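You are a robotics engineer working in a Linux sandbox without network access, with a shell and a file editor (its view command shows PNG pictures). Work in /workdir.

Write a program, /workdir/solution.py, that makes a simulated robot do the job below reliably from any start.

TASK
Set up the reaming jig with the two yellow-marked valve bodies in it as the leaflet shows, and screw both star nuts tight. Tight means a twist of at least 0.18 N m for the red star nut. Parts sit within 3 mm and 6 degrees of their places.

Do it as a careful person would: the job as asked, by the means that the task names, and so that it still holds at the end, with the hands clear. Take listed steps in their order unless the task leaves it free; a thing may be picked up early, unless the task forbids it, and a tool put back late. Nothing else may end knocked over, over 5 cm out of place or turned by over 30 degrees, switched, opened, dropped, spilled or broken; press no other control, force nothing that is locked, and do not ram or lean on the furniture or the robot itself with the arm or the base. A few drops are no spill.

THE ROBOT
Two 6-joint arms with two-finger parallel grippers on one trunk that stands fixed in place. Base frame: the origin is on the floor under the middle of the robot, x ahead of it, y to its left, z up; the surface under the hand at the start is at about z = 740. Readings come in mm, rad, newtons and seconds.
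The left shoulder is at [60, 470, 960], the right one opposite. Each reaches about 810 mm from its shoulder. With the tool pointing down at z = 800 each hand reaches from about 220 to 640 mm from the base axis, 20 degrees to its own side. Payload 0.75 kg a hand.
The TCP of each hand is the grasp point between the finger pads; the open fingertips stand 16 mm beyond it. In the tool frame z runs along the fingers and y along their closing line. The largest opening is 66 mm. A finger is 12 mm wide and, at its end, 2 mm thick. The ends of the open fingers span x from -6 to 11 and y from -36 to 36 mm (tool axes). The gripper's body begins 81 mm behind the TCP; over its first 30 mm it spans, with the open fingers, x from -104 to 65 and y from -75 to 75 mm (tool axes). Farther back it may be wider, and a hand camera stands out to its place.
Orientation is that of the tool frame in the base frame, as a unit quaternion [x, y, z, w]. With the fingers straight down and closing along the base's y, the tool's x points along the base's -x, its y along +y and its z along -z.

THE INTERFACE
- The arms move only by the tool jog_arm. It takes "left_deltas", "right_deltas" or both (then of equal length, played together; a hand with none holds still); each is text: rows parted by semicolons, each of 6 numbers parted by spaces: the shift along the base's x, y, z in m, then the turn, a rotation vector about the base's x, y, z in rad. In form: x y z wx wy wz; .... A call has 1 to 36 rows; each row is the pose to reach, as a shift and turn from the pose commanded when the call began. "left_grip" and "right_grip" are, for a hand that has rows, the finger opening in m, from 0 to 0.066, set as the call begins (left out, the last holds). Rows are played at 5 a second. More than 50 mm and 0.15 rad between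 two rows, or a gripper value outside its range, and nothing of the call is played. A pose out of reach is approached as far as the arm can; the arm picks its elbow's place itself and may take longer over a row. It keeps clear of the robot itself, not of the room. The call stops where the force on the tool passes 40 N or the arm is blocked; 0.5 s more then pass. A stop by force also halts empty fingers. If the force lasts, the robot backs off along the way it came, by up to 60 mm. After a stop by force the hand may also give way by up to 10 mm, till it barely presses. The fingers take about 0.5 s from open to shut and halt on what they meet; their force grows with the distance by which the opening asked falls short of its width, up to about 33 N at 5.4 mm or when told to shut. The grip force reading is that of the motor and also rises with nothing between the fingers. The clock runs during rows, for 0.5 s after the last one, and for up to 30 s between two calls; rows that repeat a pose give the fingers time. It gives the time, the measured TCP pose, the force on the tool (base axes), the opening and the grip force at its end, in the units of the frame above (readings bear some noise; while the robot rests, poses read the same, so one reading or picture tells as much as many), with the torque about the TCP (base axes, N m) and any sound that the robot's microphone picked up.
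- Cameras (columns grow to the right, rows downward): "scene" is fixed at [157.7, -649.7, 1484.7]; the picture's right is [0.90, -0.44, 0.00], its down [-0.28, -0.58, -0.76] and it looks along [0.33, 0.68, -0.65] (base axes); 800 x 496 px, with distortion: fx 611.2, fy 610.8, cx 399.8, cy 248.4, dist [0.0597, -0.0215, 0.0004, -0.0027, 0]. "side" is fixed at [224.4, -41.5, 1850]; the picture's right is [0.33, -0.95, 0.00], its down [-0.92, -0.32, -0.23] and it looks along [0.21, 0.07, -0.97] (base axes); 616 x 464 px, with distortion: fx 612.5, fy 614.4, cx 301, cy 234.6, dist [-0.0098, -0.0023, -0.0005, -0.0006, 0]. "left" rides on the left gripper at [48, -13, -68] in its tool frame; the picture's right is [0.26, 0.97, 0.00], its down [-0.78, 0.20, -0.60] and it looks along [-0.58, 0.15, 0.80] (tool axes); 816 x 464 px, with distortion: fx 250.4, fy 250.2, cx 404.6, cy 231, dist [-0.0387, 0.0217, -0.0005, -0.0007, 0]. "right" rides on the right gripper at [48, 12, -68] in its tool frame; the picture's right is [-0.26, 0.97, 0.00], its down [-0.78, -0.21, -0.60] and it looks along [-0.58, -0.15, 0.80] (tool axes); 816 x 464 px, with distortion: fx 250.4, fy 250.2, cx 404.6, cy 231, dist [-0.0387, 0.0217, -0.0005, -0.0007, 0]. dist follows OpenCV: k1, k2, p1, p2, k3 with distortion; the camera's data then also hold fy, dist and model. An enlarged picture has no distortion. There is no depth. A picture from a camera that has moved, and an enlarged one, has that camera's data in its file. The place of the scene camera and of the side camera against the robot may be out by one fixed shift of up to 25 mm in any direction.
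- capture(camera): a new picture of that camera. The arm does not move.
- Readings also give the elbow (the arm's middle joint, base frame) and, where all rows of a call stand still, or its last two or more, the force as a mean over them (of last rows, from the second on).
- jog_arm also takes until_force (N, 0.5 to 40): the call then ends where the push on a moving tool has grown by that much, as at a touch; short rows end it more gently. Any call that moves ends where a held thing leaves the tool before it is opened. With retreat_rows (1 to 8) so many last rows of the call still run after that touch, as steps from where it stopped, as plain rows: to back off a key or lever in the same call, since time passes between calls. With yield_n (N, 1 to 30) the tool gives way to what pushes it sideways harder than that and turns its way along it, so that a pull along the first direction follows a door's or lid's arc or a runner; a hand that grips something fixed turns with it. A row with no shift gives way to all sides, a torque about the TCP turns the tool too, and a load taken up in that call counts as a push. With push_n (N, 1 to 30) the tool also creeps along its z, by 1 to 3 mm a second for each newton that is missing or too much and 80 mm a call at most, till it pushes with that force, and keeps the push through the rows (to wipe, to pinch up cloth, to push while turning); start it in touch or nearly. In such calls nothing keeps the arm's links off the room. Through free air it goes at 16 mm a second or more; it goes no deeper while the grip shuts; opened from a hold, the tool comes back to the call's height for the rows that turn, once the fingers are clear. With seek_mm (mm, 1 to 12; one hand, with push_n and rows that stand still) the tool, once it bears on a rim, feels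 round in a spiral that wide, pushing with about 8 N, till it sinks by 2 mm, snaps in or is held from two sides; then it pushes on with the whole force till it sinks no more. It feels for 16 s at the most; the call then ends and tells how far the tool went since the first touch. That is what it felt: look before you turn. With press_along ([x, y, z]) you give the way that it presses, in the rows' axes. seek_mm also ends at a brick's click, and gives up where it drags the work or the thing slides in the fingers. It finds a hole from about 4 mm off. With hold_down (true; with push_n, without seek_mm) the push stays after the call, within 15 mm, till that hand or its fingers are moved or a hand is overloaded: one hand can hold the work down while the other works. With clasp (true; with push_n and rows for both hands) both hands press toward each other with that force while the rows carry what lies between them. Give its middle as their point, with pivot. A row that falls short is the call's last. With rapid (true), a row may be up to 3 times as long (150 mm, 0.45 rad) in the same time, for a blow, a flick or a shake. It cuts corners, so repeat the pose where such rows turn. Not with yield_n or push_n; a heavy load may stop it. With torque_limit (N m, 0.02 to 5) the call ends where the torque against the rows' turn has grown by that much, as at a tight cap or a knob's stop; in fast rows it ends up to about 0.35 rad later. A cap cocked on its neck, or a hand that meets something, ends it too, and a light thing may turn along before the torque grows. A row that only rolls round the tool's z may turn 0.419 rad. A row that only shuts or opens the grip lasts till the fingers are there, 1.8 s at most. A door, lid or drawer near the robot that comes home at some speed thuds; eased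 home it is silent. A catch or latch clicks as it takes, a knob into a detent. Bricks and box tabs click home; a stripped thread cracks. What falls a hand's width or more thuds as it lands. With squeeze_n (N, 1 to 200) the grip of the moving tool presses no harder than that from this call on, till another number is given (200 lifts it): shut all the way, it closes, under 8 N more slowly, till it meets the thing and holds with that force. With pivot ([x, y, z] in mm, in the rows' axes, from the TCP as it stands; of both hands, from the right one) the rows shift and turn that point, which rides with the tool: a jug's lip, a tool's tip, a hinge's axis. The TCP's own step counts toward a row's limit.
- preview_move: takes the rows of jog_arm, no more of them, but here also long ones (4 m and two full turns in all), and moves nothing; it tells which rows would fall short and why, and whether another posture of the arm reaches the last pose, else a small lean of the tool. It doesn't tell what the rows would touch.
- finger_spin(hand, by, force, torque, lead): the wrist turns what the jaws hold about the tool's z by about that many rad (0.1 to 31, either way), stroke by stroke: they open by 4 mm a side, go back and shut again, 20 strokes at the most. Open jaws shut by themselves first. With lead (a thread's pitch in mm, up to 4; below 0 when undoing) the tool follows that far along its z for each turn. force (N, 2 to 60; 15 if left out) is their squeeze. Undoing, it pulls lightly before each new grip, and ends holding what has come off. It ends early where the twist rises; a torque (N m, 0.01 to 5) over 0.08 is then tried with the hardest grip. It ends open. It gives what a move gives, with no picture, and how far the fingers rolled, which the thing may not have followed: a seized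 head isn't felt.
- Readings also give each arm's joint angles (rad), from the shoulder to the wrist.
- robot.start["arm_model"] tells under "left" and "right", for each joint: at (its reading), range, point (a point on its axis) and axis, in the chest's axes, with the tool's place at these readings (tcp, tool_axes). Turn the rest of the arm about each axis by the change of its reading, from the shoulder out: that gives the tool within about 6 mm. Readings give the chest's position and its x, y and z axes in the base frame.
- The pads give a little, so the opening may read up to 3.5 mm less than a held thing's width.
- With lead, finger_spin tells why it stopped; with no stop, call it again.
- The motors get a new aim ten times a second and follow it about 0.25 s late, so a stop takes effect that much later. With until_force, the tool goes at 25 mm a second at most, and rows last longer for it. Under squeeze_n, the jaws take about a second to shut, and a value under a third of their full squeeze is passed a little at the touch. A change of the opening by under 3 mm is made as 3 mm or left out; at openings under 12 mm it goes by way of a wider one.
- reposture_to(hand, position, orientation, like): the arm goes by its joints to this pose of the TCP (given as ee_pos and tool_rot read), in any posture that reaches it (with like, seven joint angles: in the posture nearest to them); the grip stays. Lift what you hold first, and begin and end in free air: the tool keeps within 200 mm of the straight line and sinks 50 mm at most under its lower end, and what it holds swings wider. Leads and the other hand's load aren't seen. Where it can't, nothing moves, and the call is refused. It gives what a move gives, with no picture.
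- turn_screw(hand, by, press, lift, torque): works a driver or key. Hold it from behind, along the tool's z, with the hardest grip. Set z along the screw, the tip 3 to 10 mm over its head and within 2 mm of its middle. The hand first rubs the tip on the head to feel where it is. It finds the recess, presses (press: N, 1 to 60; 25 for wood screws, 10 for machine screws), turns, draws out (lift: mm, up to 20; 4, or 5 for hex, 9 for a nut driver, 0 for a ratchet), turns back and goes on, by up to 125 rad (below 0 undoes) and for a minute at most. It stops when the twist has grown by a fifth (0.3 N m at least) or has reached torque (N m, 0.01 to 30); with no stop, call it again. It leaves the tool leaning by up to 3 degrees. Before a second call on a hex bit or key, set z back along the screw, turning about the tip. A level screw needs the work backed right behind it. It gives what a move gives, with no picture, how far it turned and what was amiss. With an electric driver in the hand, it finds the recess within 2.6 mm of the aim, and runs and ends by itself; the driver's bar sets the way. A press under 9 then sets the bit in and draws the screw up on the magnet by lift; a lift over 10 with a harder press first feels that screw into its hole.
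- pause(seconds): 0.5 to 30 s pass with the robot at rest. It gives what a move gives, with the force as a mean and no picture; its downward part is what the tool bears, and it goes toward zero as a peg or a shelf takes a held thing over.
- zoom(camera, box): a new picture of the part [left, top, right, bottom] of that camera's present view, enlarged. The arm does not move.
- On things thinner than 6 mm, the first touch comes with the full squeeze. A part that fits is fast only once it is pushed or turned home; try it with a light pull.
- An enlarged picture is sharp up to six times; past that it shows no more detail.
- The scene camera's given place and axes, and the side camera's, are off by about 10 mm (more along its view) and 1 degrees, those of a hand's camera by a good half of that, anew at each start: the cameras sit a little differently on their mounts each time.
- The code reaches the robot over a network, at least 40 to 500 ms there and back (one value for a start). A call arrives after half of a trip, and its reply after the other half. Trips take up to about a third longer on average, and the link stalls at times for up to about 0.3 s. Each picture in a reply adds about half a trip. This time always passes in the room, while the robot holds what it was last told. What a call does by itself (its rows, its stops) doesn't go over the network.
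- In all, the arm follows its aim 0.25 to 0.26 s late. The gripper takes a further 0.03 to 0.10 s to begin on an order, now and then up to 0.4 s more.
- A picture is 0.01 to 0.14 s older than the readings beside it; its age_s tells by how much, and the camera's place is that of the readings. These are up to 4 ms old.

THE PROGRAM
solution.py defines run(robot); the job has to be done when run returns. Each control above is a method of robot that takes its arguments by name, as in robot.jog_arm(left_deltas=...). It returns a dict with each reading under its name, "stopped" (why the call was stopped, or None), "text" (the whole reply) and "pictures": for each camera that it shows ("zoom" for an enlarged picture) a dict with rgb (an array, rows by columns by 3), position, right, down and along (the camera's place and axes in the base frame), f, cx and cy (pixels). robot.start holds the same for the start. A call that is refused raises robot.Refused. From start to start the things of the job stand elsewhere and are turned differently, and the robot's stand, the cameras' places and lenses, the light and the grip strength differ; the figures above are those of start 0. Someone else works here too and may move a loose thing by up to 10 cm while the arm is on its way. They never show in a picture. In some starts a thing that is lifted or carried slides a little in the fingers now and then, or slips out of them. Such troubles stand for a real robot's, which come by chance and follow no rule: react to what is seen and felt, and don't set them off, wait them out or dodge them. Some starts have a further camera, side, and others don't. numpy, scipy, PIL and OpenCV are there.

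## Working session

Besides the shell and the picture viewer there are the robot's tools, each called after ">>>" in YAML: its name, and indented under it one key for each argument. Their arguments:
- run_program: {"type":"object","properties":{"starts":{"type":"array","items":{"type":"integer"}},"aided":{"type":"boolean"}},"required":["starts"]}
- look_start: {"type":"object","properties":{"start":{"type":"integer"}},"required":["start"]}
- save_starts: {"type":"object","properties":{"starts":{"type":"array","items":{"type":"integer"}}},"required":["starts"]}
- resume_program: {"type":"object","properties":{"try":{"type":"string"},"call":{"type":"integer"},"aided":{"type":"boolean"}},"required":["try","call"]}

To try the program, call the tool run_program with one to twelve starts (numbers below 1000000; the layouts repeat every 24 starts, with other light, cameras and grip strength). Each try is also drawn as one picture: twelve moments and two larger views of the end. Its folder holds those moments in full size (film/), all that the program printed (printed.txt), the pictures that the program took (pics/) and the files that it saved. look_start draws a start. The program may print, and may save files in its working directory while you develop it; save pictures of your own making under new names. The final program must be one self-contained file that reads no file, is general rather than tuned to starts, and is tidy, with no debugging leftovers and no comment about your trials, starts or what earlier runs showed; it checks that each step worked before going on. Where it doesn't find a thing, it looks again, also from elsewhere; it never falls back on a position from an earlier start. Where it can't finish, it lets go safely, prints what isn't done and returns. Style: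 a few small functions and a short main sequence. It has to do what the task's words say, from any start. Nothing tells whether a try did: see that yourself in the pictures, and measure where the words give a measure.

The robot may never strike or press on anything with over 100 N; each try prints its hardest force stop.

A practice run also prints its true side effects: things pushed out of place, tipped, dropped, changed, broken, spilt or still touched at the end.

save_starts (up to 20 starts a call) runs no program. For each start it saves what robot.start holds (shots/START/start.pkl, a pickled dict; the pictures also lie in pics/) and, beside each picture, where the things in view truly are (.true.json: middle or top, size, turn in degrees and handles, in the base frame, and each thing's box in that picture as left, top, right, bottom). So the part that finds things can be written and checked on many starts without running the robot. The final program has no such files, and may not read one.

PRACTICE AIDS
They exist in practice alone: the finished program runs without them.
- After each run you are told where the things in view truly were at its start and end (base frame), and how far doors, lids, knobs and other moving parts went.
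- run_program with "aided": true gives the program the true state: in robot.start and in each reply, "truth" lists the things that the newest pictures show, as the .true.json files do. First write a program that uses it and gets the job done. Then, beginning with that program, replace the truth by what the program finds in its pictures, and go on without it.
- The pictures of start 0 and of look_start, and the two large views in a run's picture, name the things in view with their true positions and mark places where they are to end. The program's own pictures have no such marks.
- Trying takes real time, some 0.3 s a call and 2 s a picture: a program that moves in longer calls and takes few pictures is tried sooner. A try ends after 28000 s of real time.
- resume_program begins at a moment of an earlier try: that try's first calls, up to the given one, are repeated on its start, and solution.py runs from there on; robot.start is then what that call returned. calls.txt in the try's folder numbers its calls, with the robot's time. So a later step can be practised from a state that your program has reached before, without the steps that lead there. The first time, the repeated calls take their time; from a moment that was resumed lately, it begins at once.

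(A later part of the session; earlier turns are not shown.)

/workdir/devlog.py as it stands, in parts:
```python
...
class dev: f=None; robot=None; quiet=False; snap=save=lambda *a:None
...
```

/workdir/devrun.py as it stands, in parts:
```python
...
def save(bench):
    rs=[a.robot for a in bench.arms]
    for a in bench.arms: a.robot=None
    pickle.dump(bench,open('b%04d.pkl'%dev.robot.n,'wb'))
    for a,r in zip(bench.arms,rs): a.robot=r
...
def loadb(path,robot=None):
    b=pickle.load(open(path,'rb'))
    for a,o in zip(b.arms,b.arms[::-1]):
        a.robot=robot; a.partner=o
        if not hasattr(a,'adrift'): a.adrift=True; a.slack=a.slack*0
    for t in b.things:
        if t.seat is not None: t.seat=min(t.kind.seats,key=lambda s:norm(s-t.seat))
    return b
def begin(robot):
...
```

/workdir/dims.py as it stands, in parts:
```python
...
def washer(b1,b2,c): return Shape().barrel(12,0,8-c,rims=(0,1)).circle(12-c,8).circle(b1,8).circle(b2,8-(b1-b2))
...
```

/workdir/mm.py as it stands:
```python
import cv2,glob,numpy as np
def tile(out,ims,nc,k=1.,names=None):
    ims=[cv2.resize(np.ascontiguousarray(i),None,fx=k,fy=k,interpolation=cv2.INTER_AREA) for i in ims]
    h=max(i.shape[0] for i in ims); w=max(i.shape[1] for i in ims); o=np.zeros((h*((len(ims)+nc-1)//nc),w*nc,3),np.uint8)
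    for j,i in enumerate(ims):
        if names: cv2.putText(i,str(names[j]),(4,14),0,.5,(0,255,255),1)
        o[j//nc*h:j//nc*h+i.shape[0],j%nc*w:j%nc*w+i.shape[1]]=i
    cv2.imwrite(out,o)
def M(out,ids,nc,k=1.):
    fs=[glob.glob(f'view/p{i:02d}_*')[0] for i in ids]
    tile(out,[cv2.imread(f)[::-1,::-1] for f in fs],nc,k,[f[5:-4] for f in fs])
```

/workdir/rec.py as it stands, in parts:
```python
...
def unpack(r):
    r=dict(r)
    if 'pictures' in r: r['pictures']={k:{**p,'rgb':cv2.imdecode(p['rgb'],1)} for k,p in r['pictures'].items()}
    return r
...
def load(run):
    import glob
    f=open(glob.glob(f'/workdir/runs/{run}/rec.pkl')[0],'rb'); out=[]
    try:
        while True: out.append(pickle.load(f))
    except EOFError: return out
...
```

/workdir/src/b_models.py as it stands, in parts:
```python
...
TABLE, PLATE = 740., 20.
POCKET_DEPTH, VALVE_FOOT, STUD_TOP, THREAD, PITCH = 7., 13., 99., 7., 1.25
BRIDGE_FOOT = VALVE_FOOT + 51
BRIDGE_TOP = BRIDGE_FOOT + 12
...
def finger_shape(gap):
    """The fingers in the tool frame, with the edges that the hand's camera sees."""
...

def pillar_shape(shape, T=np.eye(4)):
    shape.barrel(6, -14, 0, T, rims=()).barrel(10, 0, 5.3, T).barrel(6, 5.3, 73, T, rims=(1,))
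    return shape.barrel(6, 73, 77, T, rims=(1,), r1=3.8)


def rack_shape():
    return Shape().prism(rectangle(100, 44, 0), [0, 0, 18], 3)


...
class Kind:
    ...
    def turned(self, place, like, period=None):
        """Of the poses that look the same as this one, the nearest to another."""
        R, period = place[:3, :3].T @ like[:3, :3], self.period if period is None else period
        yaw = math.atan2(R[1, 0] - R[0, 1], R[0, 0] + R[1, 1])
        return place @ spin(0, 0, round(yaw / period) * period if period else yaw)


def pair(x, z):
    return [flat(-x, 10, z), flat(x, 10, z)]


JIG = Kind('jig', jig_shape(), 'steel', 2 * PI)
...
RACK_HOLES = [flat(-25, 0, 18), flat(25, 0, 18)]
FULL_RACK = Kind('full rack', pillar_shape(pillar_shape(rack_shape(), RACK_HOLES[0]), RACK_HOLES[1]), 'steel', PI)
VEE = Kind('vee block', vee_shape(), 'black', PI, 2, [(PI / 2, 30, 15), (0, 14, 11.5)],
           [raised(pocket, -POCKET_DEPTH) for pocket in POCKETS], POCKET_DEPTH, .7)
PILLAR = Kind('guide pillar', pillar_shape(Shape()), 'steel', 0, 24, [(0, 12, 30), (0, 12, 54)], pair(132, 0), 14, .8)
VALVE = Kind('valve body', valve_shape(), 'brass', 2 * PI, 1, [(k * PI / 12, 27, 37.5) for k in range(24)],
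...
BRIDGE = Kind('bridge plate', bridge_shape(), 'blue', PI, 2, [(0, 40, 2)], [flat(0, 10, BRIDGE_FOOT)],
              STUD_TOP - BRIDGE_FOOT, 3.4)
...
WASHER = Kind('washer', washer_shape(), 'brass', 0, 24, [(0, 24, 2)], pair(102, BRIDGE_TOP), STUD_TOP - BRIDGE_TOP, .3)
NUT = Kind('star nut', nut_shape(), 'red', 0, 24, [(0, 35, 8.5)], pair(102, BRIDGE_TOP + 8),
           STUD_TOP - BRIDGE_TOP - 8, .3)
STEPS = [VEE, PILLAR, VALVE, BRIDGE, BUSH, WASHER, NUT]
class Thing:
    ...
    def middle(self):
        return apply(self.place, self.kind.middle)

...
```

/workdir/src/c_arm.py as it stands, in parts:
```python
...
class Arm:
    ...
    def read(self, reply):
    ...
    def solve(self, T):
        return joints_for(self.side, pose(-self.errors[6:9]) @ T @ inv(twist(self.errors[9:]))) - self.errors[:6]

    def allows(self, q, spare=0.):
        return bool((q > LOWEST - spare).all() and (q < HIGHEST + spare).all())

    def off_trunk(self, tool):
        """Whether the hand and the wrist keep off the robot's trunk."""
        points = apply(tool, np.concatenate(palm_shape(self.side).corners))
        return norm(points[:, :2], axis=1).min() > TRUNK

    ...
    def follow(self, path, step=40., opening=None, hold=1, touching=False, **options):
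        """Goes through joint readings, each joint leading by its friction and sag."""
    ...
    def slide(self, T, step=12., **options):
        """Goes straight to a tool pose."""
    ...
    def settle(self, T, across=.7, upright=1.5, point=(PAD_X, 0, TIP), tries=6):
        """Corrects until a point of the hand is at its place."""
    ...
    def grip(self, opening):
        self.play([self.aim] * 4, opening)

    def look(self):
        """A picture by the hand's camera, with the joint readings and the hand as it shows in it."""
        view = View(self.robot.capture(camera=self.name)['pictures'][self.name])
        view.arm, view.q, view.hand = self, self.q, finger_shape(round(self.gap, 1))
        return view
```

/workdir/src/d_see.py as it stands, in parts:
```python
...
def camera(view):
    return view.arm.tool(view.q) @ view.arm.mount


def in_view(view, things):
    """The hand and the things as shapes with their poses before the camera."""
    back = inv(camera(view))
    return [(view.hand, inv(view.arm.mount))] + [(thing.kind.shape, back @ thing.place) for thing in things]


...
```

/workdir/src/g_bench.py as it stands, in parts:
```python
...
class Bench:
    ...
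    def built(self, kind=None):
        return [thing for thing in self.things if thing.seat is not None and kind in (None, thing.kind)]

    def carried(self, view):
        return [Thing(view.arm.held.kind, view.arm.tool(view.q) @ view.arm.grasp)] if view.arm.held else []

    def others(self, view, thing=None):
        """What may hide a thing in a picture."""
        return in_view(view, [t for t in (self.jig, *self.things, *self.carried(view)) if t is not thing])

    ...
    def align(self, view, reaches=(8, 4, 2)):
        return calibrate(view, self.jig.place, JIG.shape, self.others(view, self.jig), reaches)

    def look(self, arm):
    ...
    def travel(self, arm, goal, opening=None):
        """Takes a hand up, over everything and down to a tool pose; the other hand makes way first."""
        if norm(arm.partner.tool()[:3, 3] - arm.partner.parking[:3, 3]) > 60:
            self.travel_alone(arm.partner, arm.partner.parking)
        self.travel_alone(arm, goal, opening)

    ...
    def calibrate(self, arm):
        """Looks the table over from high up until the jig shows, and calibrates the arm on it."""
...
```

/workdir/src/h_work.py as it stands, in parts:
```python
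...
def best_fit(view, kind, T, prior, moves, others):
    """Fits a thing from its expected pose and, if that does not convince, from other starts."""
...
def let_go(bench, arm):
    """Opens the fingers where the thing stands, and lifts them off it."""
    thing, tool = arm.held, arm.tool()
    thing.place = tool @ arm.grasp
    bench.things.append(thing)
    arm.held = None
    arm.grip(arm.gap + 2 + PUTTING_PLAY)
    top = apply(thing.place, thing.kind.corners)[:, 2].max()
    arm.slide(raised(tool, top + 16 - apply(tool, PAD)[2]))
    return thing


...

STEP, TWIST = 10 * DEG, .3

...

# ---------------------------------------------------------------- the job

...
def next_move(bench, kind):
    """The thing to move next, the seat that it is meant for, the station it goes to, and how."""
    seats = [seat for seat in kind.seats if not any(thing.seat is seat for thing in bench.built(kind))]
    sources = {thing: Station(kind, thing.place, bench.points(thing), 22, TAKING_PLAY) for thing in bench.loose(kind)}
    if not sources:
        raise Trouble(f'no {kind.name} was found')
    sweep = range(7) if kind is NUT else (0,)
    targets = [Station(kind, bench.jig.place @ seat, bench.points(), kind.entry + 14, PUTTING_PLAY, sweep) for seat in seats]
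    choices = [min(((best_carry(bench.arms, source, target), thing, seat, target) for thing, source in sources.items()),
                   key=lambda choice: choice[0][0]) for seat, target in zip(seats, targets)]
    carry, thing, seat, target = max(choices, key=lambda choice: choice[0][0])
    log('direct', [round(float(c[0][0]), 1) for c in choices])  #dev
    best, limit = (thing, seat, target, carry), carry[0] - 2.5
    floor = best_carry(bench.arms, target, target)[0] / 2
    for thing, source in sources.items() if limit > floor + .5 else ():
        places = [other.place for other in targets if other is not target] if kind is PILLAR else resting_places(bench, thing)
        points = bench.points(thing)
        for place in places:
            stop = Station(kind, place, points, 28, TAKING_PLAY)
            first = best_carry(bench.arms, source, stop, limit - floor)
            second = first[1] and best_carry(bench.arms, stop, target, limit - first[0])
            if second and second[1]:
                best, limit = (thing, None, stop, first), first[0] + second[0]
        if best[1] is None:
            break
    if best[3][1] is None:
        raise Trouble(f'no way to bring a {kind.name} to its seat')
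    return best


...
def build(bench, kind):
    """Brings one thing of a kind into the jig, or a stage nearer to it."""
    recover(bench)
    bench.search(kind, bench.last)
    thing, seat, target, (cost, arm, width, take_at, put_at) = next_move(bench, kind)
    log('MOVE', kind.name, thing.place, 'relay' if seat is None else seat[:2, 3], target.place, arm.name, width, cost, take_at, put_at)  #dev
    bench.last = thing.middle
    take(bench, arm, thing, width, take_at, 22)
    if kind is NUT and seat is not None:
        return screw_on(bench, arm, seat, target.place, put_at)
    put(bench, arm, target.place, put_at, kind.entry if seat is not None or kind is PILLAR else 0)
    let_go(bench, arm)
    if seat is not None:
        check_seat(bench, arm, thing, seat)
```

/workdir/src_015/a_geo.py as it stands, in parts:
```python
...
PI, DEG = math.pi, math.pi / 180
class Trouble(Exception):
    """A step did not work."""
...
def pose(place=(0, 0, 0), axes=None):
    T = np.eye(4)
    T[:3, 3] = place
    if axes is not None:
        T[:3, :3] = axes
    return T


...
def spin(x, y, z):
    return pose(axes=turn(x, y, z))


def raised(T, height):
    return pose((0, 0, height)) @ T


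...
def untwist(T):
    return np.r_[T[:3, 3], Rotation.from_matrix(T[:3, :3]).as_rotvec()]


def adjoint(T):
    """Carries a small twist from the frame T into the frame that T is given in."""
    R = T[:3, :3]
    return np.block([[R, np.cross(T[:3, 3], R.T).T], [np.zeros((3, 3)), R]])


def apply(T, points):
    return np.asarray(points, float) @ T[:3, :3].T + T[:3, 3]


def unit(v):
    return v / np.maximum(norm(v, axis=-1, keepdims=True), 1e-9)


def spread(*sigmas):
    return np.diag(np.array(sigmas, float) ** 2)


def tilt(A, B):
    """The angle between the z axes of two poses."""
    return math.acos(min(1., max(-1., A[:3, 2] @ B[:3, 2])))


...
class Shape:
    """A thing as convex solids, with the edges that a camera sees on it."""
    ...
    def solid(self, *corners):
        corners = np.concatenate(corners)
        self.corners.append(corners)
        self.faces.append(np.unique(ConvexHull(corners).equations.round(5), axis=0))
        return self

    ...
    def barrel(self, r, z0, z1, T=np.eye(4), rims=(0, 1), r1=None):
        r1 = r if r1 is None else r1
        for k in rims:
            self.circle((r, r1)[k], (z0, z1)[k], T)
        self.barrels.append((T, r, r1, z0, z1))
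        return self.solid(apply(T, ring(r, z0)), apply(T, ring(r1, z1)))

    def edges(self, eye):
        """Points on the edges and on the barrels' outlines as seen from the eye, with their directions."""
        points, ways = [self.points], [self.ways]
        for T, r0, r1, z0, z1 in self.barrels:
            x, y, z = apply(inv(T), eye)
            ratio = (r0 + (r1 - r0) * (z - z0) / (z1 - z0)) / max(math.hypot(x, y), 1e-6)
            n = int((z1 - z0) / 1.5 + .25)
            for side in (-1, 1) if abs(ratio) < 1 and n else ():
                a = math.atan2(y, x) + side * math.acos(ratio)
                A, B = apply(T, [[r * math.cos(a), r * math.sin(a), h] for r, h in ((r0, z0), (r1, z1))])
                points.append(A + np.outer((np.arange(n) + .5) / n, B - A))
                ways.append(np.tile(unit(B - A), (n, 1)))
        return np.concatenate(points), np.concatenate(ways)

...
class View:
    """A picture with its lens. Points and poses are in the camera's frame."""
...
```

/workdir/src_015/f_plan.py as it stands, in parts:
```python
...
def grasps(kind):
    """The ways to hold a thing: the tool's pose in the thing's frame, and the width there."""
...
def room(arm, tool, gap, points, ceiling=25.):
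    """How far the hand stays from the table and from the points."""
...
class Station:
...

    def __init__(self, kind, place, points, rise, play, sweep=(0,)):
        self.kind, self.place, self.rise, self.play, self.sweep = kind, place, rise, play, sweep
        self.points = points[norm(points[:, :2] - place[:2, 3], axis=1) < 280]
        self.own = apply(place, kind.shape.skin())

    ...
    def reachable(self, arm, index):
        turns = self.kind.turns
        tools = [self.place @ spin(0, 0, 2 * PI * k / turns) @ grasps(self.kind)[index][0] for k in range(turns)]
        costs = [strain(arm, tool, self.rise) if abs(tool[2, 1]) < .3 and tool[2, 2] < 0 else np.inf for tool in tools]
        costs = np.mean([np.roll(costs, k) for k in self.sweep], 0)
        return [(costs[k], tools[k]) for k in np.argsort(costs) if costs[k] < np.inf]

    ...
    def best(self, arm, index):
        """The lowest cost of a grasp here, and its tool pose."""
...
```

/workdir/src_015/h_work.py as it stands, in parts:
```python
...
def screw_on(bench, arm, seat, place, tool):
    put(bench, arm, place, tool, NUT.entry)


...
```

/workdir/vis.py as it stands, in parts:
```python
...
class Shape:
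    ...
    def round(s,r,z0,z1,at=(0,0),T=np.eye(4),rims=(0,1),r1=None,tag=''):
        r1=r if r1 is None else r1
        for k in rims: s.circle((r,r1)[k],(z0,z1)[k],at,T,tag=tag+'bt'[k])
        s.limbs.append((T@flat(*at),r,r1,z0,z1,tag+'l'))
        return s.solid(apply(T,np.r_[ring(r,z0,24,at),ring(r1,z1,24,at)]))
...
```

>>> resume_program:
  try: "019_start0"
  call: 701
  aided: true

```text
start 0: the program ran to its end; ended at 1242 s after 118 calls; force stops 0; side effects: none; picture: runs/020_start0/film.png
truly, at the start (base frame, mm): black vee block middle [440.0, 266.0, 753.0], turned -36.0 degrees; black vee block middle [339.0, 455.0, 753.0], turned -50.0 degrees; black vee block middle [586.0, 361.0, 753.0], turned -173.0 degrees; black vee block middle [396.0, 320.0, 753.0], turned -159.0 degrees; black vee block middle [584.0, 189.0, 753.0], turned -132.0 degrees; black vee block middle [559.0, 239.0, 753.0], turned -32.0 degrees; blue bridge plate middle [321.0, 114.0, 746.0], turned 66.0 degrees; yellow-marked valve body middle [676.0, -318.0, 765.0], turned -8.0 degrees; guide pillar middle [510.0, 345.0, 789.0], turned -90.0 degrees; knurled guide bush middle [519.0, -195.0, 751.0], turned 137.0 degrees; thick brass washer middle [404.0, -147.0, 744.0], turned 130.0 degrees; yellow-marked valve body middle [589.0, -61.0, 765.0], turned -95.0 degrees; guide pillar middle [510.0, 295.0, 789.0], turned -90.0 degrees; knurled guide bush middle [349.0, -209.0, 751.0], turned 164.0 degrees; thick brass washer middle [326.0, -117.0, 744.0], turned 162.0 degrees; red star nut middle [409.0, -257.0, 750.0], turned 25.0 degrees
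truly, at the end (base frame, mm): black vee block middle [470.0, 27.0, 766.0], turned -180.0 degrees; black vee block middle [470.0, -27.0, 766.0], turned 0.0 degrees; black vee block middle [470.0, 127.0, 766.0], turned 0.0 degrees; black vee block middle [470.0, 73.0, 766.0], turned 0.0 degrees; black vee block middle [443.0, 100.0, 766.0], turned -90.0 degrees; black vee block middle [443.0, 0.0, 766.0], turned -90.0 degrees; blue bridge plate middle [471.0, 50.0, 832.0], turned 90.0 degrees; yellow-marked valve body middle [458.0, 1.0, 798.0], turned -90.0 degrees; guide pillar middle [470.0, -82.0, 792.0], turned -76.0 degrees; knurled guide bush middle [471.0, 0.0, 836.0], turned 152.0 degrees; thick brass washer middle [471.0, -52.0, 838.0], turned 146.0 degrees; yellow-marked valve body middle [458.0, 100.0, 798.0], turned -90.0 degrees; guide pillar middle [470.0, 182.0, 791.0], turned -149.0 degrees; knurled guide bush middle [470.0, 100.0, 840.0], turned -164.0 degrees; thick brass washer middle [470.0, 152.0, 845.0], turned 169.0 degrees; red star nut middle [470.0, -52.0, 852.0], turned 125.0 degrees
```

```bash
cd /workdir; grep -v -e ' cal ' -e settle runs/020_start0/log.txt | cut -c1-260
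```

```text
 702  1118 1.05 3.67
 743  1157 0.00 <-1.0 -0.2 -0.6 y60.8 t0.4> [-13.0 -16.0 9.0] roll -0.10 lead 8.3 32.40 33.10 [([470.0, -52.0, 853.0], 62.0, 0)] []
 777  1192 0.00 <-0.8 -0.2 -0.3 y61.0 t0.2> [-4.0 3.0 5.0] roll -0.06 lead 14.3 32.40 33.40 [([470.0, -52.0, 853.0], -86.0, 0)] []
 815  1232 0.00 <-0.4 0.2 -0.4 y60.3 t0.2> [19.0 -7.0 8.0] roll -0.02 lead 6.3 32.30 33.10 [([470.0, -52.0, 852.0], 125.0, 0)] []
 819  1241 [([470.0, -52.0, 852.0], 125.0, 0)]
```

```bash
cd /workdir; python - <<'E'
p='src/b_models.py'; s=open(p).read()
s=s.replace("7., 13., 99., 7., 1.25","7., 13., 99., 6.9, 1.25")
s=s.replace("""pair(102, BRIDGE_TOP + 8),
           STUD_TOP - BRIDGE_TOP - 8, .3)""","""pair(102, BRIDGE_TOP + 8 + THREAD), 8, .3)""")
open(p,'w').write(s)
p='src/f_plan.py'; s=open(p).read()
s=s.replace("rise, play, sweep=(0,)):","rise, play):").replace("self.rise, self.play, self.sweep = kind, place, rise, play, sweep","self.rise, self.play = kind, place, rise, play")
s=s.replace("        costs = np.mean([np.roll(costs, k) for k in self.sweep], 0)\n","")
open(p,'w').write(s)
p='src/h_work.py'; s=open(p).read()
s=s.replace("    sweep = range(7) if kind is NUT else (0,)\n","").replace("PUTTING_PLAY, sweep)","PUTTING_PLAY)")
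s=s.replace("""    if kind is NUT and seat is not None:
        return screw_on(bench, arm, seat, target.place, put_at)
""","")
a=s.index("STEP, TWIST ="); b=s.index("# ---------------------------------------------------------------- the job")
s=s[:a]+'''STEP, TWIST, WIDE = 10 * DEG, .3, 46.


def stroke_range(arm, place, grasp, points):
    """The longest stretch of yaws over which a hand can go round a nut's axis, from its clockwise end."""
    tools = [place @ spin(0, 0, k * STEP) @ grasp for k in range(36)]
    qs = [arm.solve(tool) for tool in tools]
    fine = [arm.allows(q, -.1) and np.abs(q - last).max() < .45 and arm.off_trunk(tool) and room(arm, tool, WIDE, points, 8) > 6
            for tool, q, last in zip(tools, qs, np.roll(qs, 1, 0))]
    length, first = max(((fine * 2 + [False]).index(False, k) - k, k) for k in range(36))
    return first * STEP, (first + min(length - 1, 22)) * STEP


def plan_strokes(bench, nut):
    """The arm, the grasp and the stretch of yaws that suit a nut best."""
    place, points, plans = bench.jig.place @ nut.seat, bench.points(nut), []
    points = points[norm(points[:, :2] - place[:2, 3], axis=1) < 280]
    for arm, (grasp, _) in product(bench.arms, grasps(NUT)[:15]):
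        low, high = stroke_range(arm, raised(place, -THREAD), grasp, points)
        plans.append(((high - low) * grasp[2, 2] ** 2, arm, grasp, low, high))
    merit, *plan = max(plans, key=lambda plan: plan[0])
    if merit <= 0:
        raise Trouble('no hand can turn the star nut')
    return plan


def swing(arm, place, grasp, start, end, sink=0.):
    """Takes the hand round a nut's axis."""
    shares = np.linspace(0, 1, math.ceil(abs(end - start) / .12) + 1)
    arm.follow([arm.solve(raised(place, -sink * t) @ spin(0, 0, start + t * (end - start)) @ grasp) for t in shares], touching=True)


def screw(bench, nut, stop_at):
    """Screws a nut down stroke by stroke, till it is tight or at a height above its washer."""
    arm, grasp, low, high = plan_strokes(bench, nut)
    log('NOTE screw', arm.name, np.degrees(tilt(grasp, DOWN)), np.degrees(high - low), nut.height)  #dev
    bench.travel(arm, raised(bench.jig.place @ nut.seat, 25) @ spin(0, 0, high) @ grasp, WIDE)
    view = bench.look(arm)
    base = raised((bench.jig.place if view.jig is None else view.jig) @ nut.seat, -THREAD)
    tight = 0
    while nut.height > stop_at + .02 and tight < 6:
        tool = raised(base, max(nut.height, 0)) @ spin(0, 0, high) @ grasp
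        arm.slide(tool)
        arm.settle(tool, 1., 1., tries=3)
        arm.grip(0)
        yaw, end = high, max(low, high - (nut.height - stop_at) / PITCH * 2 * PI)
        while yaw > end and tight < 6:
            by = min(yaw - end, STEP if nut.height < 1 and stop_at < 0 else 2 * PI)
            swing(arm, raised(base, max(nut.height, 0) - 1.5), grasp, yaw, yaw - by, PITCH * by / (2 * PI))
            yaw, nut.height = yaw - by, nut.height - PITCH * by / (2 * PI)
            torque = np.array(arm.reply[arm.name + '_wrist_torque'])
            roll = -torque @ arm.tool()[:3, 2]
            if roll > .12 or yaw <= end:  #dev
                bench.look(arm); log('  stroke %.2f' % nut.height, inv(base) @ arm.tool() @ inv(grasp), torque * 100, 'roll', roll, 'lead %.1f' % (1000 * (arm.aim[5] - arm.q[5])), arm.gap, dev.nuts(), [l for l in arm.reply['text'].split('\\n') if 'sound' in l])  #dev
            tight += roll > TWIST
        arm.grip(WIDE)
        swing(arm, raised(base, max(nut.height, 0)), grasp, yaw, high)
    arm.slide(raised(arm.tool(), 25))


'''+s[b:]
open(p,'w').write(s)
E
cat >> devrun.py <<'E'
dev.nuts=lambda: [(t['centre'],t['yaw']) for t in dev.robot.truth or [] if 'nut' in t['name']]
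E
cat > solution.py <<'E'
import sys; sys.path[:0]=['/workdir','/workdir/src']
from devrun import *
def run(robot):
    robot,bench=begin(robot)
    try:
        for n in range(8):
            if len(bench.built(NUT))==2: break
            save(bench)
            try: build(bench,NUT)
            except Trouble as e: log('TROUBLE',e)
        nuts=sorted(bench.built(NUT),key=lambda t:t.seat[0,3])
        for nut in nuts: nut.height=THREAD
        save(bench); screw(bench,nuts[0],.3)
        save(bench); screw(bench,nuts[1],-1.5)
        save(bench); screw(bench,nuts[0],-1.5)
        save(bench)
    except Exception: log(traceback.format_exc()[-400:])
E
echo "015_start0 465" > resume.txt
```

```text
(no output)
```

>>> resume_program:
  try: "015_start0"
  call: 465
  aided: true

```text
start 0: the program ran to its end; ended at 1458 s after 416 calls; force stops 0; side effects: none; picture: runs/021_start0/film.png
truly, at the start (base frame, mm): black vee block middle [440.0, 266.0, 753.0], turned -36.0 degrees; black vee block middle [339.0, 455.0, 753.0], turned -50.0 degrees; black vee block middle [586.0, 361.0, 753.0], turned -173.0 degrees; black vee block middle [396.0, 320.0, 753.0], turned -159.0 degrees; black vee block middle [584.0, 189.0, 753.0], turned -132.0 degrees; black vee block middle [559.0, 239.0, 753.0], turned -32.0 degrees; blue bridge plate middle [321.0, 114.0, 746.0], turned 66.0 degrees; yellow-marked valve body middle [676.0, -318.0, 765.0], turned -8.0 degrees; guide pillar middle [510.0, 345.0, 789.0], turned -90.0 degrees; knurled guide bush middle [519.0, -195.0, 751.0], turned 137.0 degrees; thick brass washer middle [404.0, -147.0, 744.0], turned 130.0 degrees; yellow-marked valve body middle [589.0, -61.0, 765.0], turned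 -95.0 degrees; guide pillar middle [510.0, 295.0, 789.0], turned -90.0 degrees; knurled guide bush middle [349.0, -209.0, 751.0], turned 164.0 degrees; thick brass washer middle [326.0, -117.0, 744.0], turned 162.0 degrees; red star nut middle [409.0, -257.0, 750.0], turned 25.0 degrees
truly, at the end (base frame, mm): black vee block middle [470.0, 27.0, 766.0], turned -180.0 degrees; black vee block middle [470.0, -27.0, 766.0], turned 0.0 degrees; black vee block middle [470.0, 127.0, 766.0], turned 0.0 degrees; black vee block middle [470.0, 73.0, 766.0], turned 0.0 degrees; black vee block middle [443.0, 100.0, 766.0], turned -90.0 degrees; black vee block middle [443.0, 0.0, 766.0], turned -90.0 degrees; blue bridge plate middle [471.0, 50.0, 829.0], turned 90.0 degrees; yellow-marked valve body middle [458.0, 0.0, 798.0], turned -90.0 degrees; guide pillar middle [470.0, -82.0, 792.0], turned -76.0 degrees; knurled guide bush middle [471.0, 0.0, 835.0], turned 152.0 degrees; thick brass washer middle [470.0, -52.0, 839.0], turned 146.0 degrees; yellow-marked valve body middle [458.0, 100.0, 798.0], turned -90.0 degrees; guide pillar middle [470.0, 182.0, 792.0], turned -149.0 degrees; knurled guide bush middle [470.0, 100.0, 836.0], turned -165.0 degrees; thick brass washer middle [471.0, 152.0, 839.0], turned 168.0 degrees; red star nut middle [470.0, -52.0, 853.0], turned 153.0 degrees
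```

```bash
cd /workdir; python lg.py 021 | cut -c1-400 | head -5; grep -e stroke -e NOTE runs/021_start0/log.txt | cut -c1-160 | awk 'NR%4==1 || $4<1.2'; tail -5 runs/021_start0/log.txt | cut -c1-200
```

```text
== 021_start0

465/0s nut [-102 10] l35 c2.5 t30: H.95(0.1,-0.9,p-0.7) L10[0.1 0.3 2.3] S.90 [0.2 0.5 -2.1] 3.55
495/721s nut [102 10] r35 c0.2 t8: H.91(-0.4,-0.5,p-0.4) L7[-0.8 -0.5 1.4] S.85 [0.4 0.6 -1.7] 1.02 !516 screw left 0.00 220.00 6.90 525   777   stroke 6.14 <0.0 -0.7 5.7 y-109.8 t0.2> [21.0 -20.0 4.0] roll 0.04 lead -6.9 32.00 [([470.0, -52.0, 861.0], -2.0)] [] 533   799   stroke 5.37 <-0.2 -1.4 5.2 y-110.0 t0.3> [23.0 -17.0 2.0] roll 0.02 lead -5.0 31.70 [([470.0, -52.0, 861.0], -2.0)] [] 542   
 516   755 NOTE screw left 0.00 220.00 6.90
 548   842   stroke 3.84 <0.1 -0.6 4.5 y-109.7 t0.1> [34.0 9.0 6.0] roll 0.06 lead -9.0 32.20 [([470.0, -52.0, 861.0], -2.0)] []
 580   931   stroke 0.79 <0.5 0.2 1.2 y-109.9 t0.2> [18.0 -15.0 -3.0] roll -0.03 lead -5.7 31.70 [([470.0, -52.0, 861.0], -2.0)] []
 587   950   stroke 0.30 <0.4 -0.5 -0.3 y-30.5 t0.2> [-13.0 -32.0 6.0] roll 0.06 lead -9.8 32.40 [([470.0, -52.0, 861.0], -2.0)] []
 610  1001   stroke 5.86 <-0.4 0.3 6.4 y59.8 t0.3> [-14.0 7.0 -4.0] roll -0.02 lead -7.2 32.40 [([470.0, -52.0, 860.0], 57.0)] []
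 644  1078   stroke 3.78 <-0.4 0.2 3.1 y60.1 t0.1> [-11.0 12.0 4.0] roll 0.06 lead 5.1 32.20 [([470.0, -52.0, 858.0], 174.0)] []
 681  1157   stroke 1.69 <-1.1 -1.1 -0.6 y60.4 t0.2> [-33.0 36.0 -1.0] roll 0.05 lead 7.5 31.80 [([470.0, -52.0, 856.0], -72.0)] []
 688  1175   stroke 1.17 <-0.6 -0.4 0.6 y60.2 t0.2> [13.0 -3.0 -3.0] roll -0.05 lead 7.6 31.60 [([470.0, -52.0, 855.0], 137.0)] []
 695  1192   stroke 0.65 <0.1 0.6 0.0 y60.3 t0.1> [-28.0 27.0 0.0] roll 0.05 lead 7.8 31.60 [([470.0, -52.0, 855.0], -14.0)] []
 718  1228   stroke 0.13 <-0.5 -0.1 -0.6 y60.4 t0.2> [-39.0 43.0 -6.0] roll 0.02 lead 7.7 31.60 [([470.0, -52.0, 854.0], -164.0)] []
 742  1265   stroke -0.39 <0.3 1.0 -2.1 y60.0 t0.2> [-54.0 29.0 -7.0] roll 0.02 lead -2.9 31.60 [([470.0, -52.0, 854.0], 45.0)] []
 763  1299   stroke -0.91 <-0.0 0.8 -1.0 y60.6 t0.2> [7.0 -23.0 14.0] roll 0.12 lead 12.6 31.60 [([470.0, -52.0, 853.0], -104.0)] []
 771  1314   stroke -1.02 <-0.7 -0.1 -0.5 y-179.3 t0.2> [20.0 34.0 18.0] roll 0.13 lead 15.1 31.60 [([470.0, -52.0, 853.0], -133.0)] []
 773  1316   stroke -1.05 <-0.5 0.1 -0.5 y171.1 t0.1> [23.0 25.0 21.0] roll 0.17 lead 21.2 31.60 [([470.0, -52.0, 853.0], -143.0)] []
 775  1318   stroke -1.09 <-0.6 0.2 -0.6 y161.0 t0.1> [27.0 38.0 20.0] roll 0.14 lead 19.0 31.60 [([470.0, -52.0, 853.0], -153.0)] []
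 777  1320   stroke -1.12 <-0.5 0.2 -0.5 y150.9 t0.1> [15.0 45.0 19.0] roll 0.12 lead 19.0 31.60 [([470.0, -52.0, 853.0], -163.0)] []
 779  1323   stroke -1.16 <-0.5 0.3 -0.5 y141.2 t0.3> [17.0 49.0 26.0] roll 0.19 lead 22.4 31.60 [([470.0, -52.0, 853.0], -173.0)] []
 781  1325   stroke -1.19 <-0.4 0.5 -0.8 y131.2 t0.2> [26.0 32.0 22.0] roll 0.16 lead 24.0 31.60 [([470.0, -52.0, 853.0], 177.0)] []
 783  1327   stroke -1.22 <-0.4 0.7 -0.8 y121.7 t0.3> [34.0 -11.0 24.0] roll 0.20 lead 31.1 31.60 [([470.0, -52.0, 853.0], 168.0)] []
 785  1329   stroke -1.26 <-0.5 0.5 -0.7 y111.8 t0.3> [40.0 12.0 30.0] roll 0.24 lead 34.7 31.60 [([470.0, -52.0, 853.0], 158.0)] []
 787  1330   stroke -1.29 <-0.3 0.2 -0.6 y104.5 t0.6> [35.0 1.0 75.0] roll 0.70 lead 83.8 31.70 [([470.0, -52.0, 853.0], 152.0)] []
 789  1332   stroke -1.33 <-0.2 -0.5 -0.6 y93.2 t0.5> [21.0 0.0 44.0] roll 0.41 lead 59.2 32.40 [([470.0, -52.0, 853.0], 152.0)] []
 791  1334   stroke -1.36 <-0.0 1.3 -0.4 y81.0 t0.5> [44.0 -2.0 25.0] roll 0.19 lead 21.5 31.80 [([470.0, -52.0, 853.0], 152.0)] []
 793  1336   stroke -1.40 <-0.0 0.0 -0.7 y74.6 t1.0> [50.0 -11.0 78.0] roll 0.70 lead 82.4 31.80 [([470.0, -52.0, 853.0], 152.0)] []
 795  1338   stroke -1.43 <-0.0 0.4 -0.5 y62.8 t0.6> [20.0 -6.0 47.0] roll 0.44 lead 52.2 32.40 [([470.0, -52.0, 853.0], 152.0)] []
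 797  1340   stroke -1.43 <-0.0 0.3 -0.4 y62.1 t0.3> [-27.0 10.0 26.0] roll 0.30 lead 38.2 32.40 [([470.0, -52.0, 853.0], 152.0)] []
 804  1352   stroke -1.47 <-2.3 -0.8 -0.6 y-158.5 t0.6> [-24.0 38.0 23.0] roll 0.17 lead 22.1 31.90 [([470.0, -52.0, 853.0], 152.0)] []
 806  1354   stroke -1.50 <-0.9 -0.0 -0.7 y-164.6 t0.8> [-19.0 29.0 75.0] roll 0.70 lead 77.8 31.70 [([470.0, -52.0, 853.0], 152.0)] []
 822  1381   stroke 0.13 <0.2 0.5 0.4 y60.6 t0.2> [22.0 19.0 13.0] roll 0.13 lead -13.0 31.60 [([470.0, -52.0, 853.0], 152.0)] []
 829  1390   stroke -0.08 <0.6 -0.3 0.1 y0.9 t0.1> [-14.0 36.0 16.0] roll 0.16 lead -19.2 31.60 [([470.0, -52.0, 853.0], 152.0)] []
 831  1392   stroke -0.12 <0.5 -0.2 -0.0 y-9.3 t0.1> [-21.0 -20.0 13.0] roll 0.13 lead -15.7 31.60 [([470.0, -52.0, 853.0], 152.0)] []
 834  1396   stroke -0.19 <0.7 -0.5 -0.2 y-29.2 t0.2> [-3.0 -29.0 17.0] roll 0.17 lead -19.4 31.60 [([470.0, -52.0, 853.0], 153.0)] []
 837  1399   stroke -0.26 <0.5 -0.4 -0.2 y-49.4 t0.1> [13.0 -9.0 14.0] roll 0.14 lead -14.0 31.60 [([470.0, -52.0, 853.0], 153.0)] []
 839  1401   stroke -0.29 <0.4 -0.7 -0.1 y-59.1 t0.2> [17.0 30.0 17.0] roll 0.17 lead -18.6 31.60 [([470.0, -52.0, 853.0], 153.0)] []
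 841  1403   stroke -0.32 <0.5 -0.6 -0.2 y-68.8 t0.1> [-21.0 -4.0 17.0] roll 0.17 lead -25.3 31.60 [([470.0, -52.0, 853.0], 153.0)] []
 843  1405   stroke -0.36 <0.6 -0.9 -0.2 y-78.9 t0.2> [-12.0 10.0 15.0] roll 0.15 lead -25.0 31.60 [([470.0, -52.0, 853.0], 153.0)] []
 845  1407   stroke -0.39 <0.3 -0.9 -0.6 y-88.9 t0.1> [6.0 20.0 17.0] roll 0.17 lead -25.8 31.60 [([470.0, -52.0, 853.0], 153.0)] []
 847  1409   stroke -0.43 <0.4 -0.7 -0.4 y-98.9 t0.1> [27.0 -20.0 13.0] roll 0.13 lead -25.7 31.60 [([470.0, -52.0, 853.0], 153.0)] []
 849  1411   stroke -0.46 <0.2 -0.7 -0.5 y-108.6 t0.1> [-18.0 -10.0 18.0] roll 0.18 lead -28.6 31.60 [([470.0, -52.0, 853.0], 153.0)] []
 851  1413   stroke -0.46 <0.1 -0.8 -0.5 y-109.0 t0.2> [-21.0 -6.0 10.0] roll 0.10 lead -21.7 31.60 [([470.0, -52.0, 853.0], 153.0)] []
 857  1428   stroke -0.50 <-0.2 0.5 -0.3 y101.2 t0.1> [1.0 9.0 19.0] roll 0.19 lead -21.8 32.30 [([470.0, -52.0, 853.0], 153.0)] []
 859  1430   stroke -0.53 <-0.1 0.4 -0.4 y91.3 t0.1> [19.0 10.0 21.0] roll 0.21 lead -23.2 32.30 [([470.0, -52.0, 853.0], 153.0)] []
 861  1432   stroke -0.57 <-0.0 0.6 -0.5 y81.5 t0.2> [14.0 18.0 21.0] roll 0.21 lead -26.5 32.20 [([470.0, -52.0, 853.0], 153.0)] []
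 863  1434   stroke -0.60 <0.2 0.8 -0.5 y71.5 t0.1> [8.0 19.0 23.0] roll 0.23 lead -25.8 32.20 [([470.0, -52.0, 853.0], 153.0)] []
 865  1436   stroke -0.64 <0.6 0.9 -0.6 y61.5 t0.1> [3.0 0.0 24.0] roll 0.24 lead -29.1 31.80 [([470.0, -52.0, 853.0], 153.0)] []
 867  1438   stroke -0.67 <1.5 1.8 -0.3 y54.5 t0.4> [7.0 4.0 67.0] roll 0.67 lead -80.4 31.70 [([470.0, -52.0, 853.0], 153.0)] []
 869  1440   stroke -0.71 <4.2 3.3 -0.1 y44.0 t1.3> [-36.0 -13.0 59.0] roll 0.59 lead -73.0 32.30 [([470.0, -52.0, 853.0], 153.0)] []
 872  1444   stroke -0.78 <4.0 1.6 0.0 y23.2 t0.7> [-8.0 14.0 55.0] roll 0.55 lead -60.6 31.70 [([470.0, -52.0, 853.0], 153.0)] []
 874  1446   stroke -0.81 <5.8 0.8 0.1 y12.7 t0.8> [-8.0 5.0 50.0] roll 0.50 lead -54.7 32.20 [([470.0, -52.0, 853.0], 153.0)] []
 876  1448   stroke -0.85 <8.6 0.0 0.3 y2.6 t1.2> [-1.0 16.0 47.0] roll 0.47 lead -57.0 31.30 [([470.0, -52.0, 853.0], 153.0)] []
 878  1450   stroke -0.88 <8.1 -1.0 0.3 y-7.9 t0.9> [-14.0 -5.0 43.0] roll 0.43 lead -49.4 31.40 [([470.0, -52.0, 853.0], 153.0)] []
 874  1446   stroke -0.81 <5.8 0.8 0.1 y12.7 t0.8> [-8.0 5.0 50.0] roll 0.50 lead -54.7 32.20 [([470.0, -52.0, 853.0], 153.0)] []
 876  1448    cal 0.90 [0.4 0.2 -0.1] [0.0 -0.1 0.0] 0.38
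 876  1448   stroke -0.85 <8.6 0.0 0.3 y2.6 t1.2> [-1.0 16.0 47.0] roll 0.47 lead -57.0 31.30 [([470.0, -52.0, 853.0], 153.0)] []
 878  1450    cal 0.89 [-0.1 0.0 -0.2] [-0.0 -0.0 0.1] 0.40
 878  1450   stroke -0.88 <8.1 -1.0 0.3 y-7.9 t0.9> [-14.0 -5.0 43.0] roll 0.43 lead -49.4 31.40 [([470.0, -52.0, 853.0], 153.0)] []
```

```bash
cd /workdir; rm -f view/a.png; ls runs/015_start0/s0[23]* runs/021_start0/s0* | sed 's/.*\/s//;s/.jpg//' | tr '\n' ' '; python - <<'E'
import cv2,glob
from mm import tile
fs=[glob.glob('runs/015_start0/s%04d*'%i) for i in range(333,360)]; fs=[f[0] for f in fs if f]
fs+=sorted(glob.glob('runs/021_start0/s0*'))[:3]+[f for i in range(221,242) for f in glob.glob('runs/015_start0/s%04d*'%i)]
tile('view/a.png',[cv2.imread(f)[190:464,250:570] for f in fs],3,1.7,[f.split('/')[-1] for f in fs])
E
```

```text
0200_seat 0204_locate 0211_above 0221_seat 0226_locate 0233_above 0242_seat 0246_locate 0255_above 0266_seat 0271_locate 0280_search 0283_locate 0294_above 0313_seat 0318_locate 0329_above 0336_locate 0348_above 0360_seat 0364_locate 0373_above 0382_locate 0395_above 0473_locate 0483_above 0495_seat 0500_locate 0507_above 0516_seat 
```

View /workdir/view/a.png

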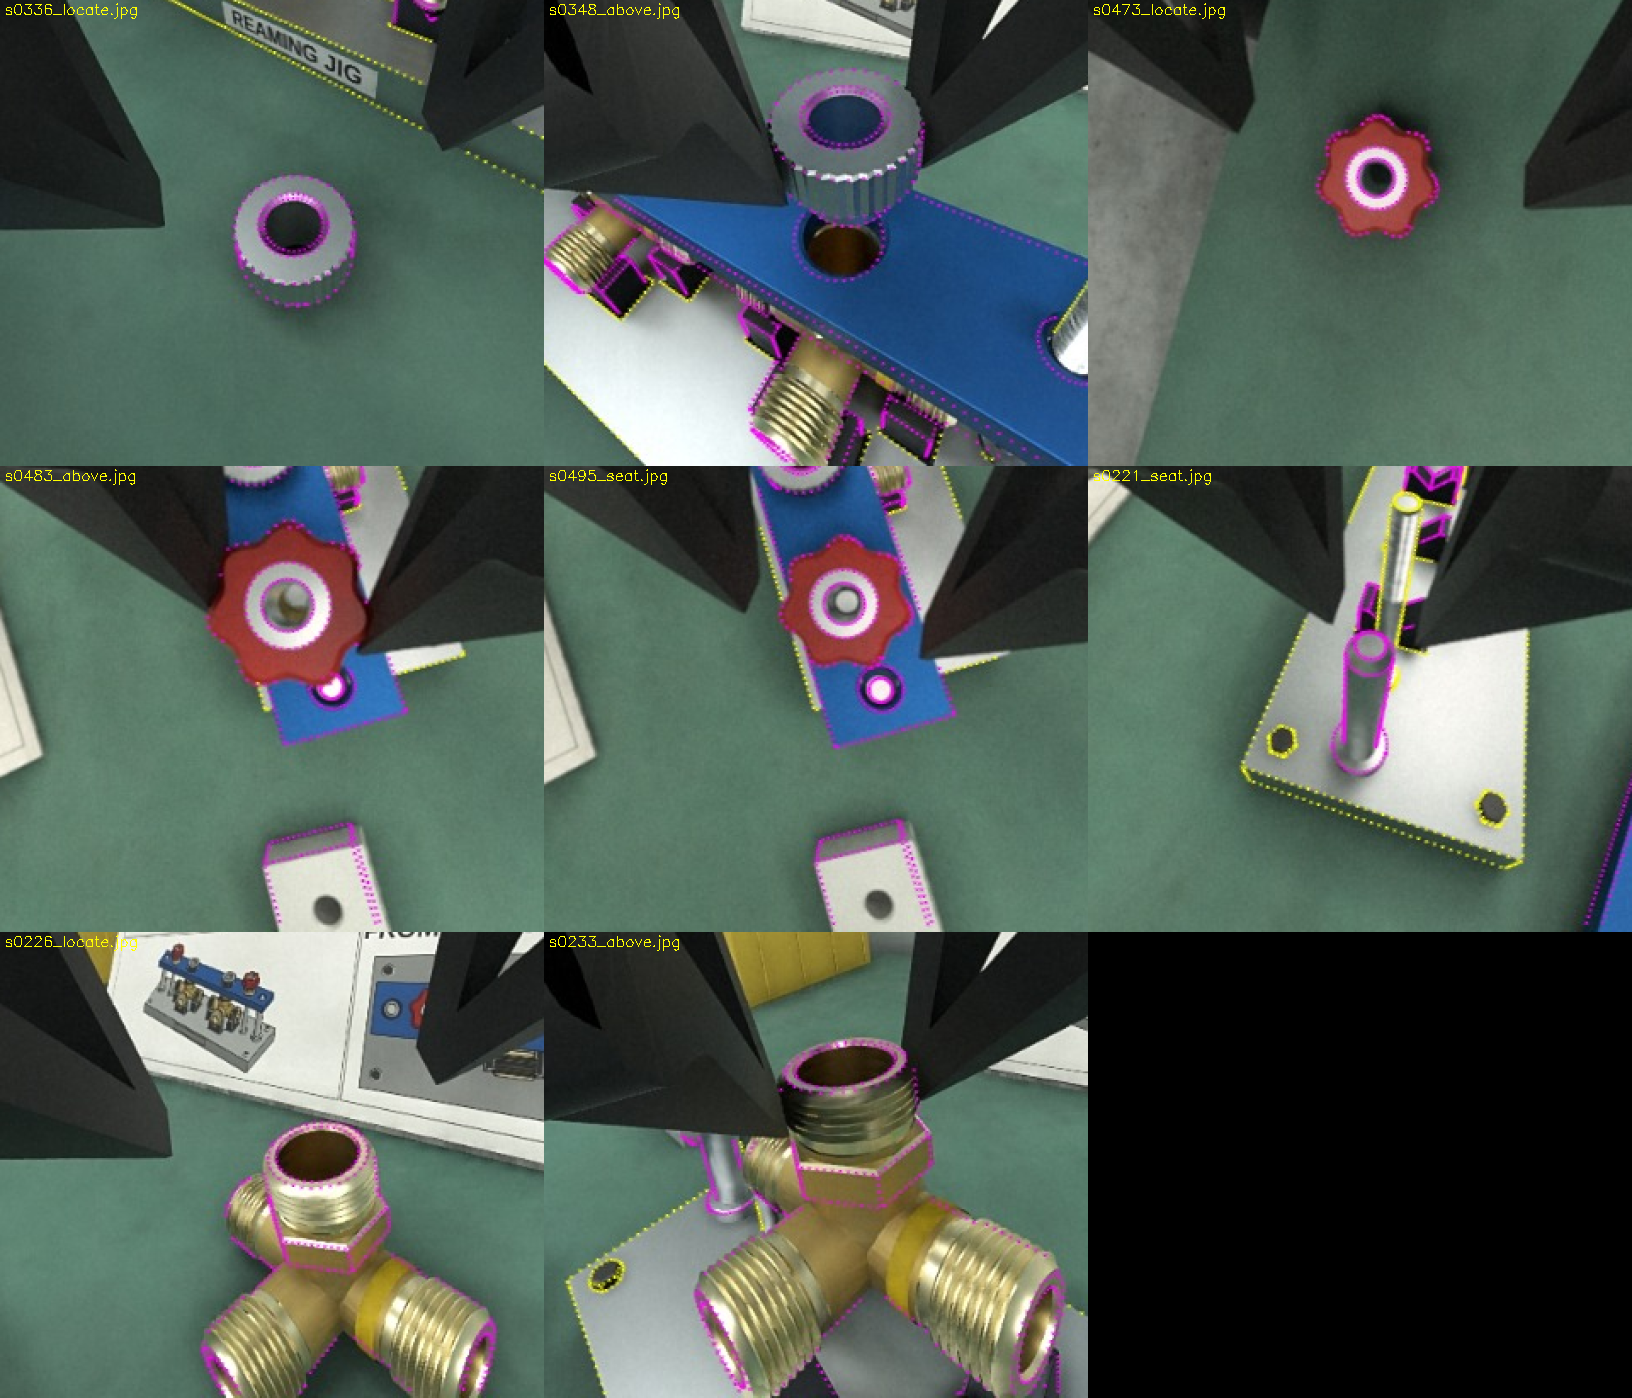

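```bash
cd /workdir; python - <<'E'
p='src/a_geo.py'; s=open(p).read()
s=s.replace('''    def edges(self, eye):''','''    def add(self, other, T):
        self.points, self.ways = np.r_[self.points, apply(T, other.points)], np.r_[self.ways, other.ways @ T[:3, :3].T]
        self.barrels += [(T @ barrel[0], *barrel[1:]) for barrel in other.barrels]
        for corners in other.corners:
            self.solid(apply(T, corners))
        return self

    def edges(self, eye):''')
open(p,'w').write(s)
p='src/b_models.py'; s=open(p).read()
s=s.replace("""def pillar_shape(shape, T=np.eye(4)):
    shape.barrel(6, -14, 0, T, rims=()).barrel(10, 0, 5.3, T).barrel(6, 5.3, 73, T, rims=(1,))
    return shape.barrel(6, 73, 77, T, rims=(1,), r1=3.8)
""","""def pillar_shape():
    pillar = Shape().barrel(6, -14, 0, rims=()).barrel(10, 0, 5.3).barrel(6, 5.3, 73, rims=(1,))
    return pillar.barrel(6, 73, 77, rims=(1,), r1=3.8)
""")
s=s.replace("pillar_shape(pillar_shape(rack_shape(), RACK_HOLES[0]), RACK_HOLES[1])","rack_shape().add(pillar_shape(), RACK_HOLES[0]).add(pillar_shape(), RACK_HOLES[1])").replace("pillar_shape(Shape())","pillar_shape()")
open(p,'w').write(s)
p='src/g_bench.py'; s=open(p).read()
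s=s.replace("""        return calibrate(view, self.jig.place, JIG.shape, self.others(view, self.jig), reaches)
""","""        \"\"\"Calibrates an arm on the jig with the pillars and the bridge that are in it.\"\"\"
        firm, shape = self.built(PILLAR) + self.built(BRIDGE), Shape().add(JIG.shape, np.eye(4))
        for thing in firm:
            shape.add(thing.kind.shape, thing.seat)
        return calibrate(view, self.jig.place, shape, self.others(view, self.jig, *firm), reaches)
""")
s=s.replace("""    def others(self, view, thing=None):
        \"\"\"What may hide a thing in a picture.\"\"\"
        return in_view(view, [t for t in (self.jig, *self.things, *self.carried(view)) if t is not thing])""","""    def others(self, view, *things):
        \"\"\"What may hide these things in a picture.\"\"\"
        return in_view(view, [t for t in (self.jig, *self.things, *self.carried(view)) if t not in things])""")
open(p,'w').write(s)
E
cat > t12.py <<'E'
from devrun import *
from rec import *
import glob,collections,b_models
dev.quiet=True
def seatviews(run):
    L=load(run); n0=0
    if L[0][2]['t']>0: n0=int(sorted(glob.glob(f'runs/{run}/b0*.pkl'))[0][-8:-4])
    for f in sorted(glob.glob(f'runs/{run}/s*_seat.jpg')):
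        n=int(f.split('/')[-1][1:5])
        if not os.path.exists(f'runs/{run}/b{n:04d}.pkl'): continue
        b=loadb(f'runs/{run}/b{n:04d}.pkl'); name,k,r=L[n-n0]; arm=b.arms[k['camera']=='right']
        v=View(unpack(r)['pictures'][arm.name]); v.arm,v.q,v.hand=arm,arm.q,finger_shape(round(arm.gap,1))
        for t in b.built(): t.place=t.kind.turned(b.jig.place@t.seat,t.place,t.kind.choice)
        yield n,b,v,b.things[-1]
if __name__=='__main__':
  R=collections.defaultdict(list)
  for run in sys.argv[1:]:
    for n,b,v,t in seatviews(run):
        if t.seat is None: continue
        J=b.align(v); eye=camera(v); kind=t.kind
        if J is None: print('nojig',run,n); continue
        place=J@inv(b.jig.place)@t.place; middle=adjoint(pose(kind.middle)); prior=middle@spread(3,3,4,.1,.1,.1)@middle.T
        share,T=best_fit(v,kind,inv(eye)@place,prior,[],b.others(v,t))
        off=apply(eye@T,kind.middle)-apply(place,kind.middle); ray=apply(place,kind.middle)-eye[:3,3]
        side=unit(np.cross(ray,(0,0,1))); rv=untwist(eye@T@inv(place))[3:]
        R[kind.name].append([share*10,off@unit(ray)/norm(ray)*100,off@side,off@np.cross(side,unit(ray)),np.degrees(rv@side),np.degrees(tilt(place,eye@T)),norm(off)])
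  np.set_printoptions(precision=1,suppress=True)
  for k,x in R.items(): print(k,len(x),'share,along%,side,up,pitch,tilt,norm',np.mean(x,0),np.std(x,0),np.max(x,0)[-2:])
E
python t12.py 015_start0 015_start7 021_start0
```

```text
vee block 12 share,along%,side,up,pitch,tilt,norm [ 8.   0.9 -0.2 -0.5 -1.   2.5  1.4] [0.6 0.5 0.5 0.5 1.6 0.7 0.4] [3.5 2. ]
guide pillar 4 share,along%,side,up,pitch,tilt,norm [ 8.7  0.3 -0.1  0.4  0.4  0.5  0.7] [0.6 0.3 0.1 0.1 0.3 0.1 0.3] [0.6 1.1]
valve body 4 share,along%,side,up,pitch,tilt,norm [ 8.7 -0.5 -0.  -0.2  0.1  0.3  0.9] [0.6 0.3 0.4 0.5 0.3 0.1 0.2] [0.4 1.1]
bridge plate 2 share,along%,side,up,pitch,tilt,norm [ 8.5 -0.5  0.  -0.  -0.7  3.5  0.5] [0.3 0.1 0.1 0.  0.3 0.8 0.1] [4.3 0.7]
guide bush 4 share,along%,side,up,pitch,tilt,norm [ 6.8  1.9 -0.7  0.1  0.1  1.9  2.5] [1.  0.5 0.6 0.6 2.1 1.  0.5] [3.2 3.2]
washer 4 share,along%,side,up,pitch,tilt,norm [ 9.3  0.1  0.2  0.2 -0.5  1.5  1.2] [0.5 1.1 0.3 0.4 1.8 1.3 0.6] [3.6 2.3]
star nut 2 share,along%,side,up,pitch,tilt,norm [ 8.8  1.  -0.  -0.7 -1.9  1.9  1.4] [0.3 0.2 0.1 0.3 1.2 1.1 0.4] [3.1 1.9]
```

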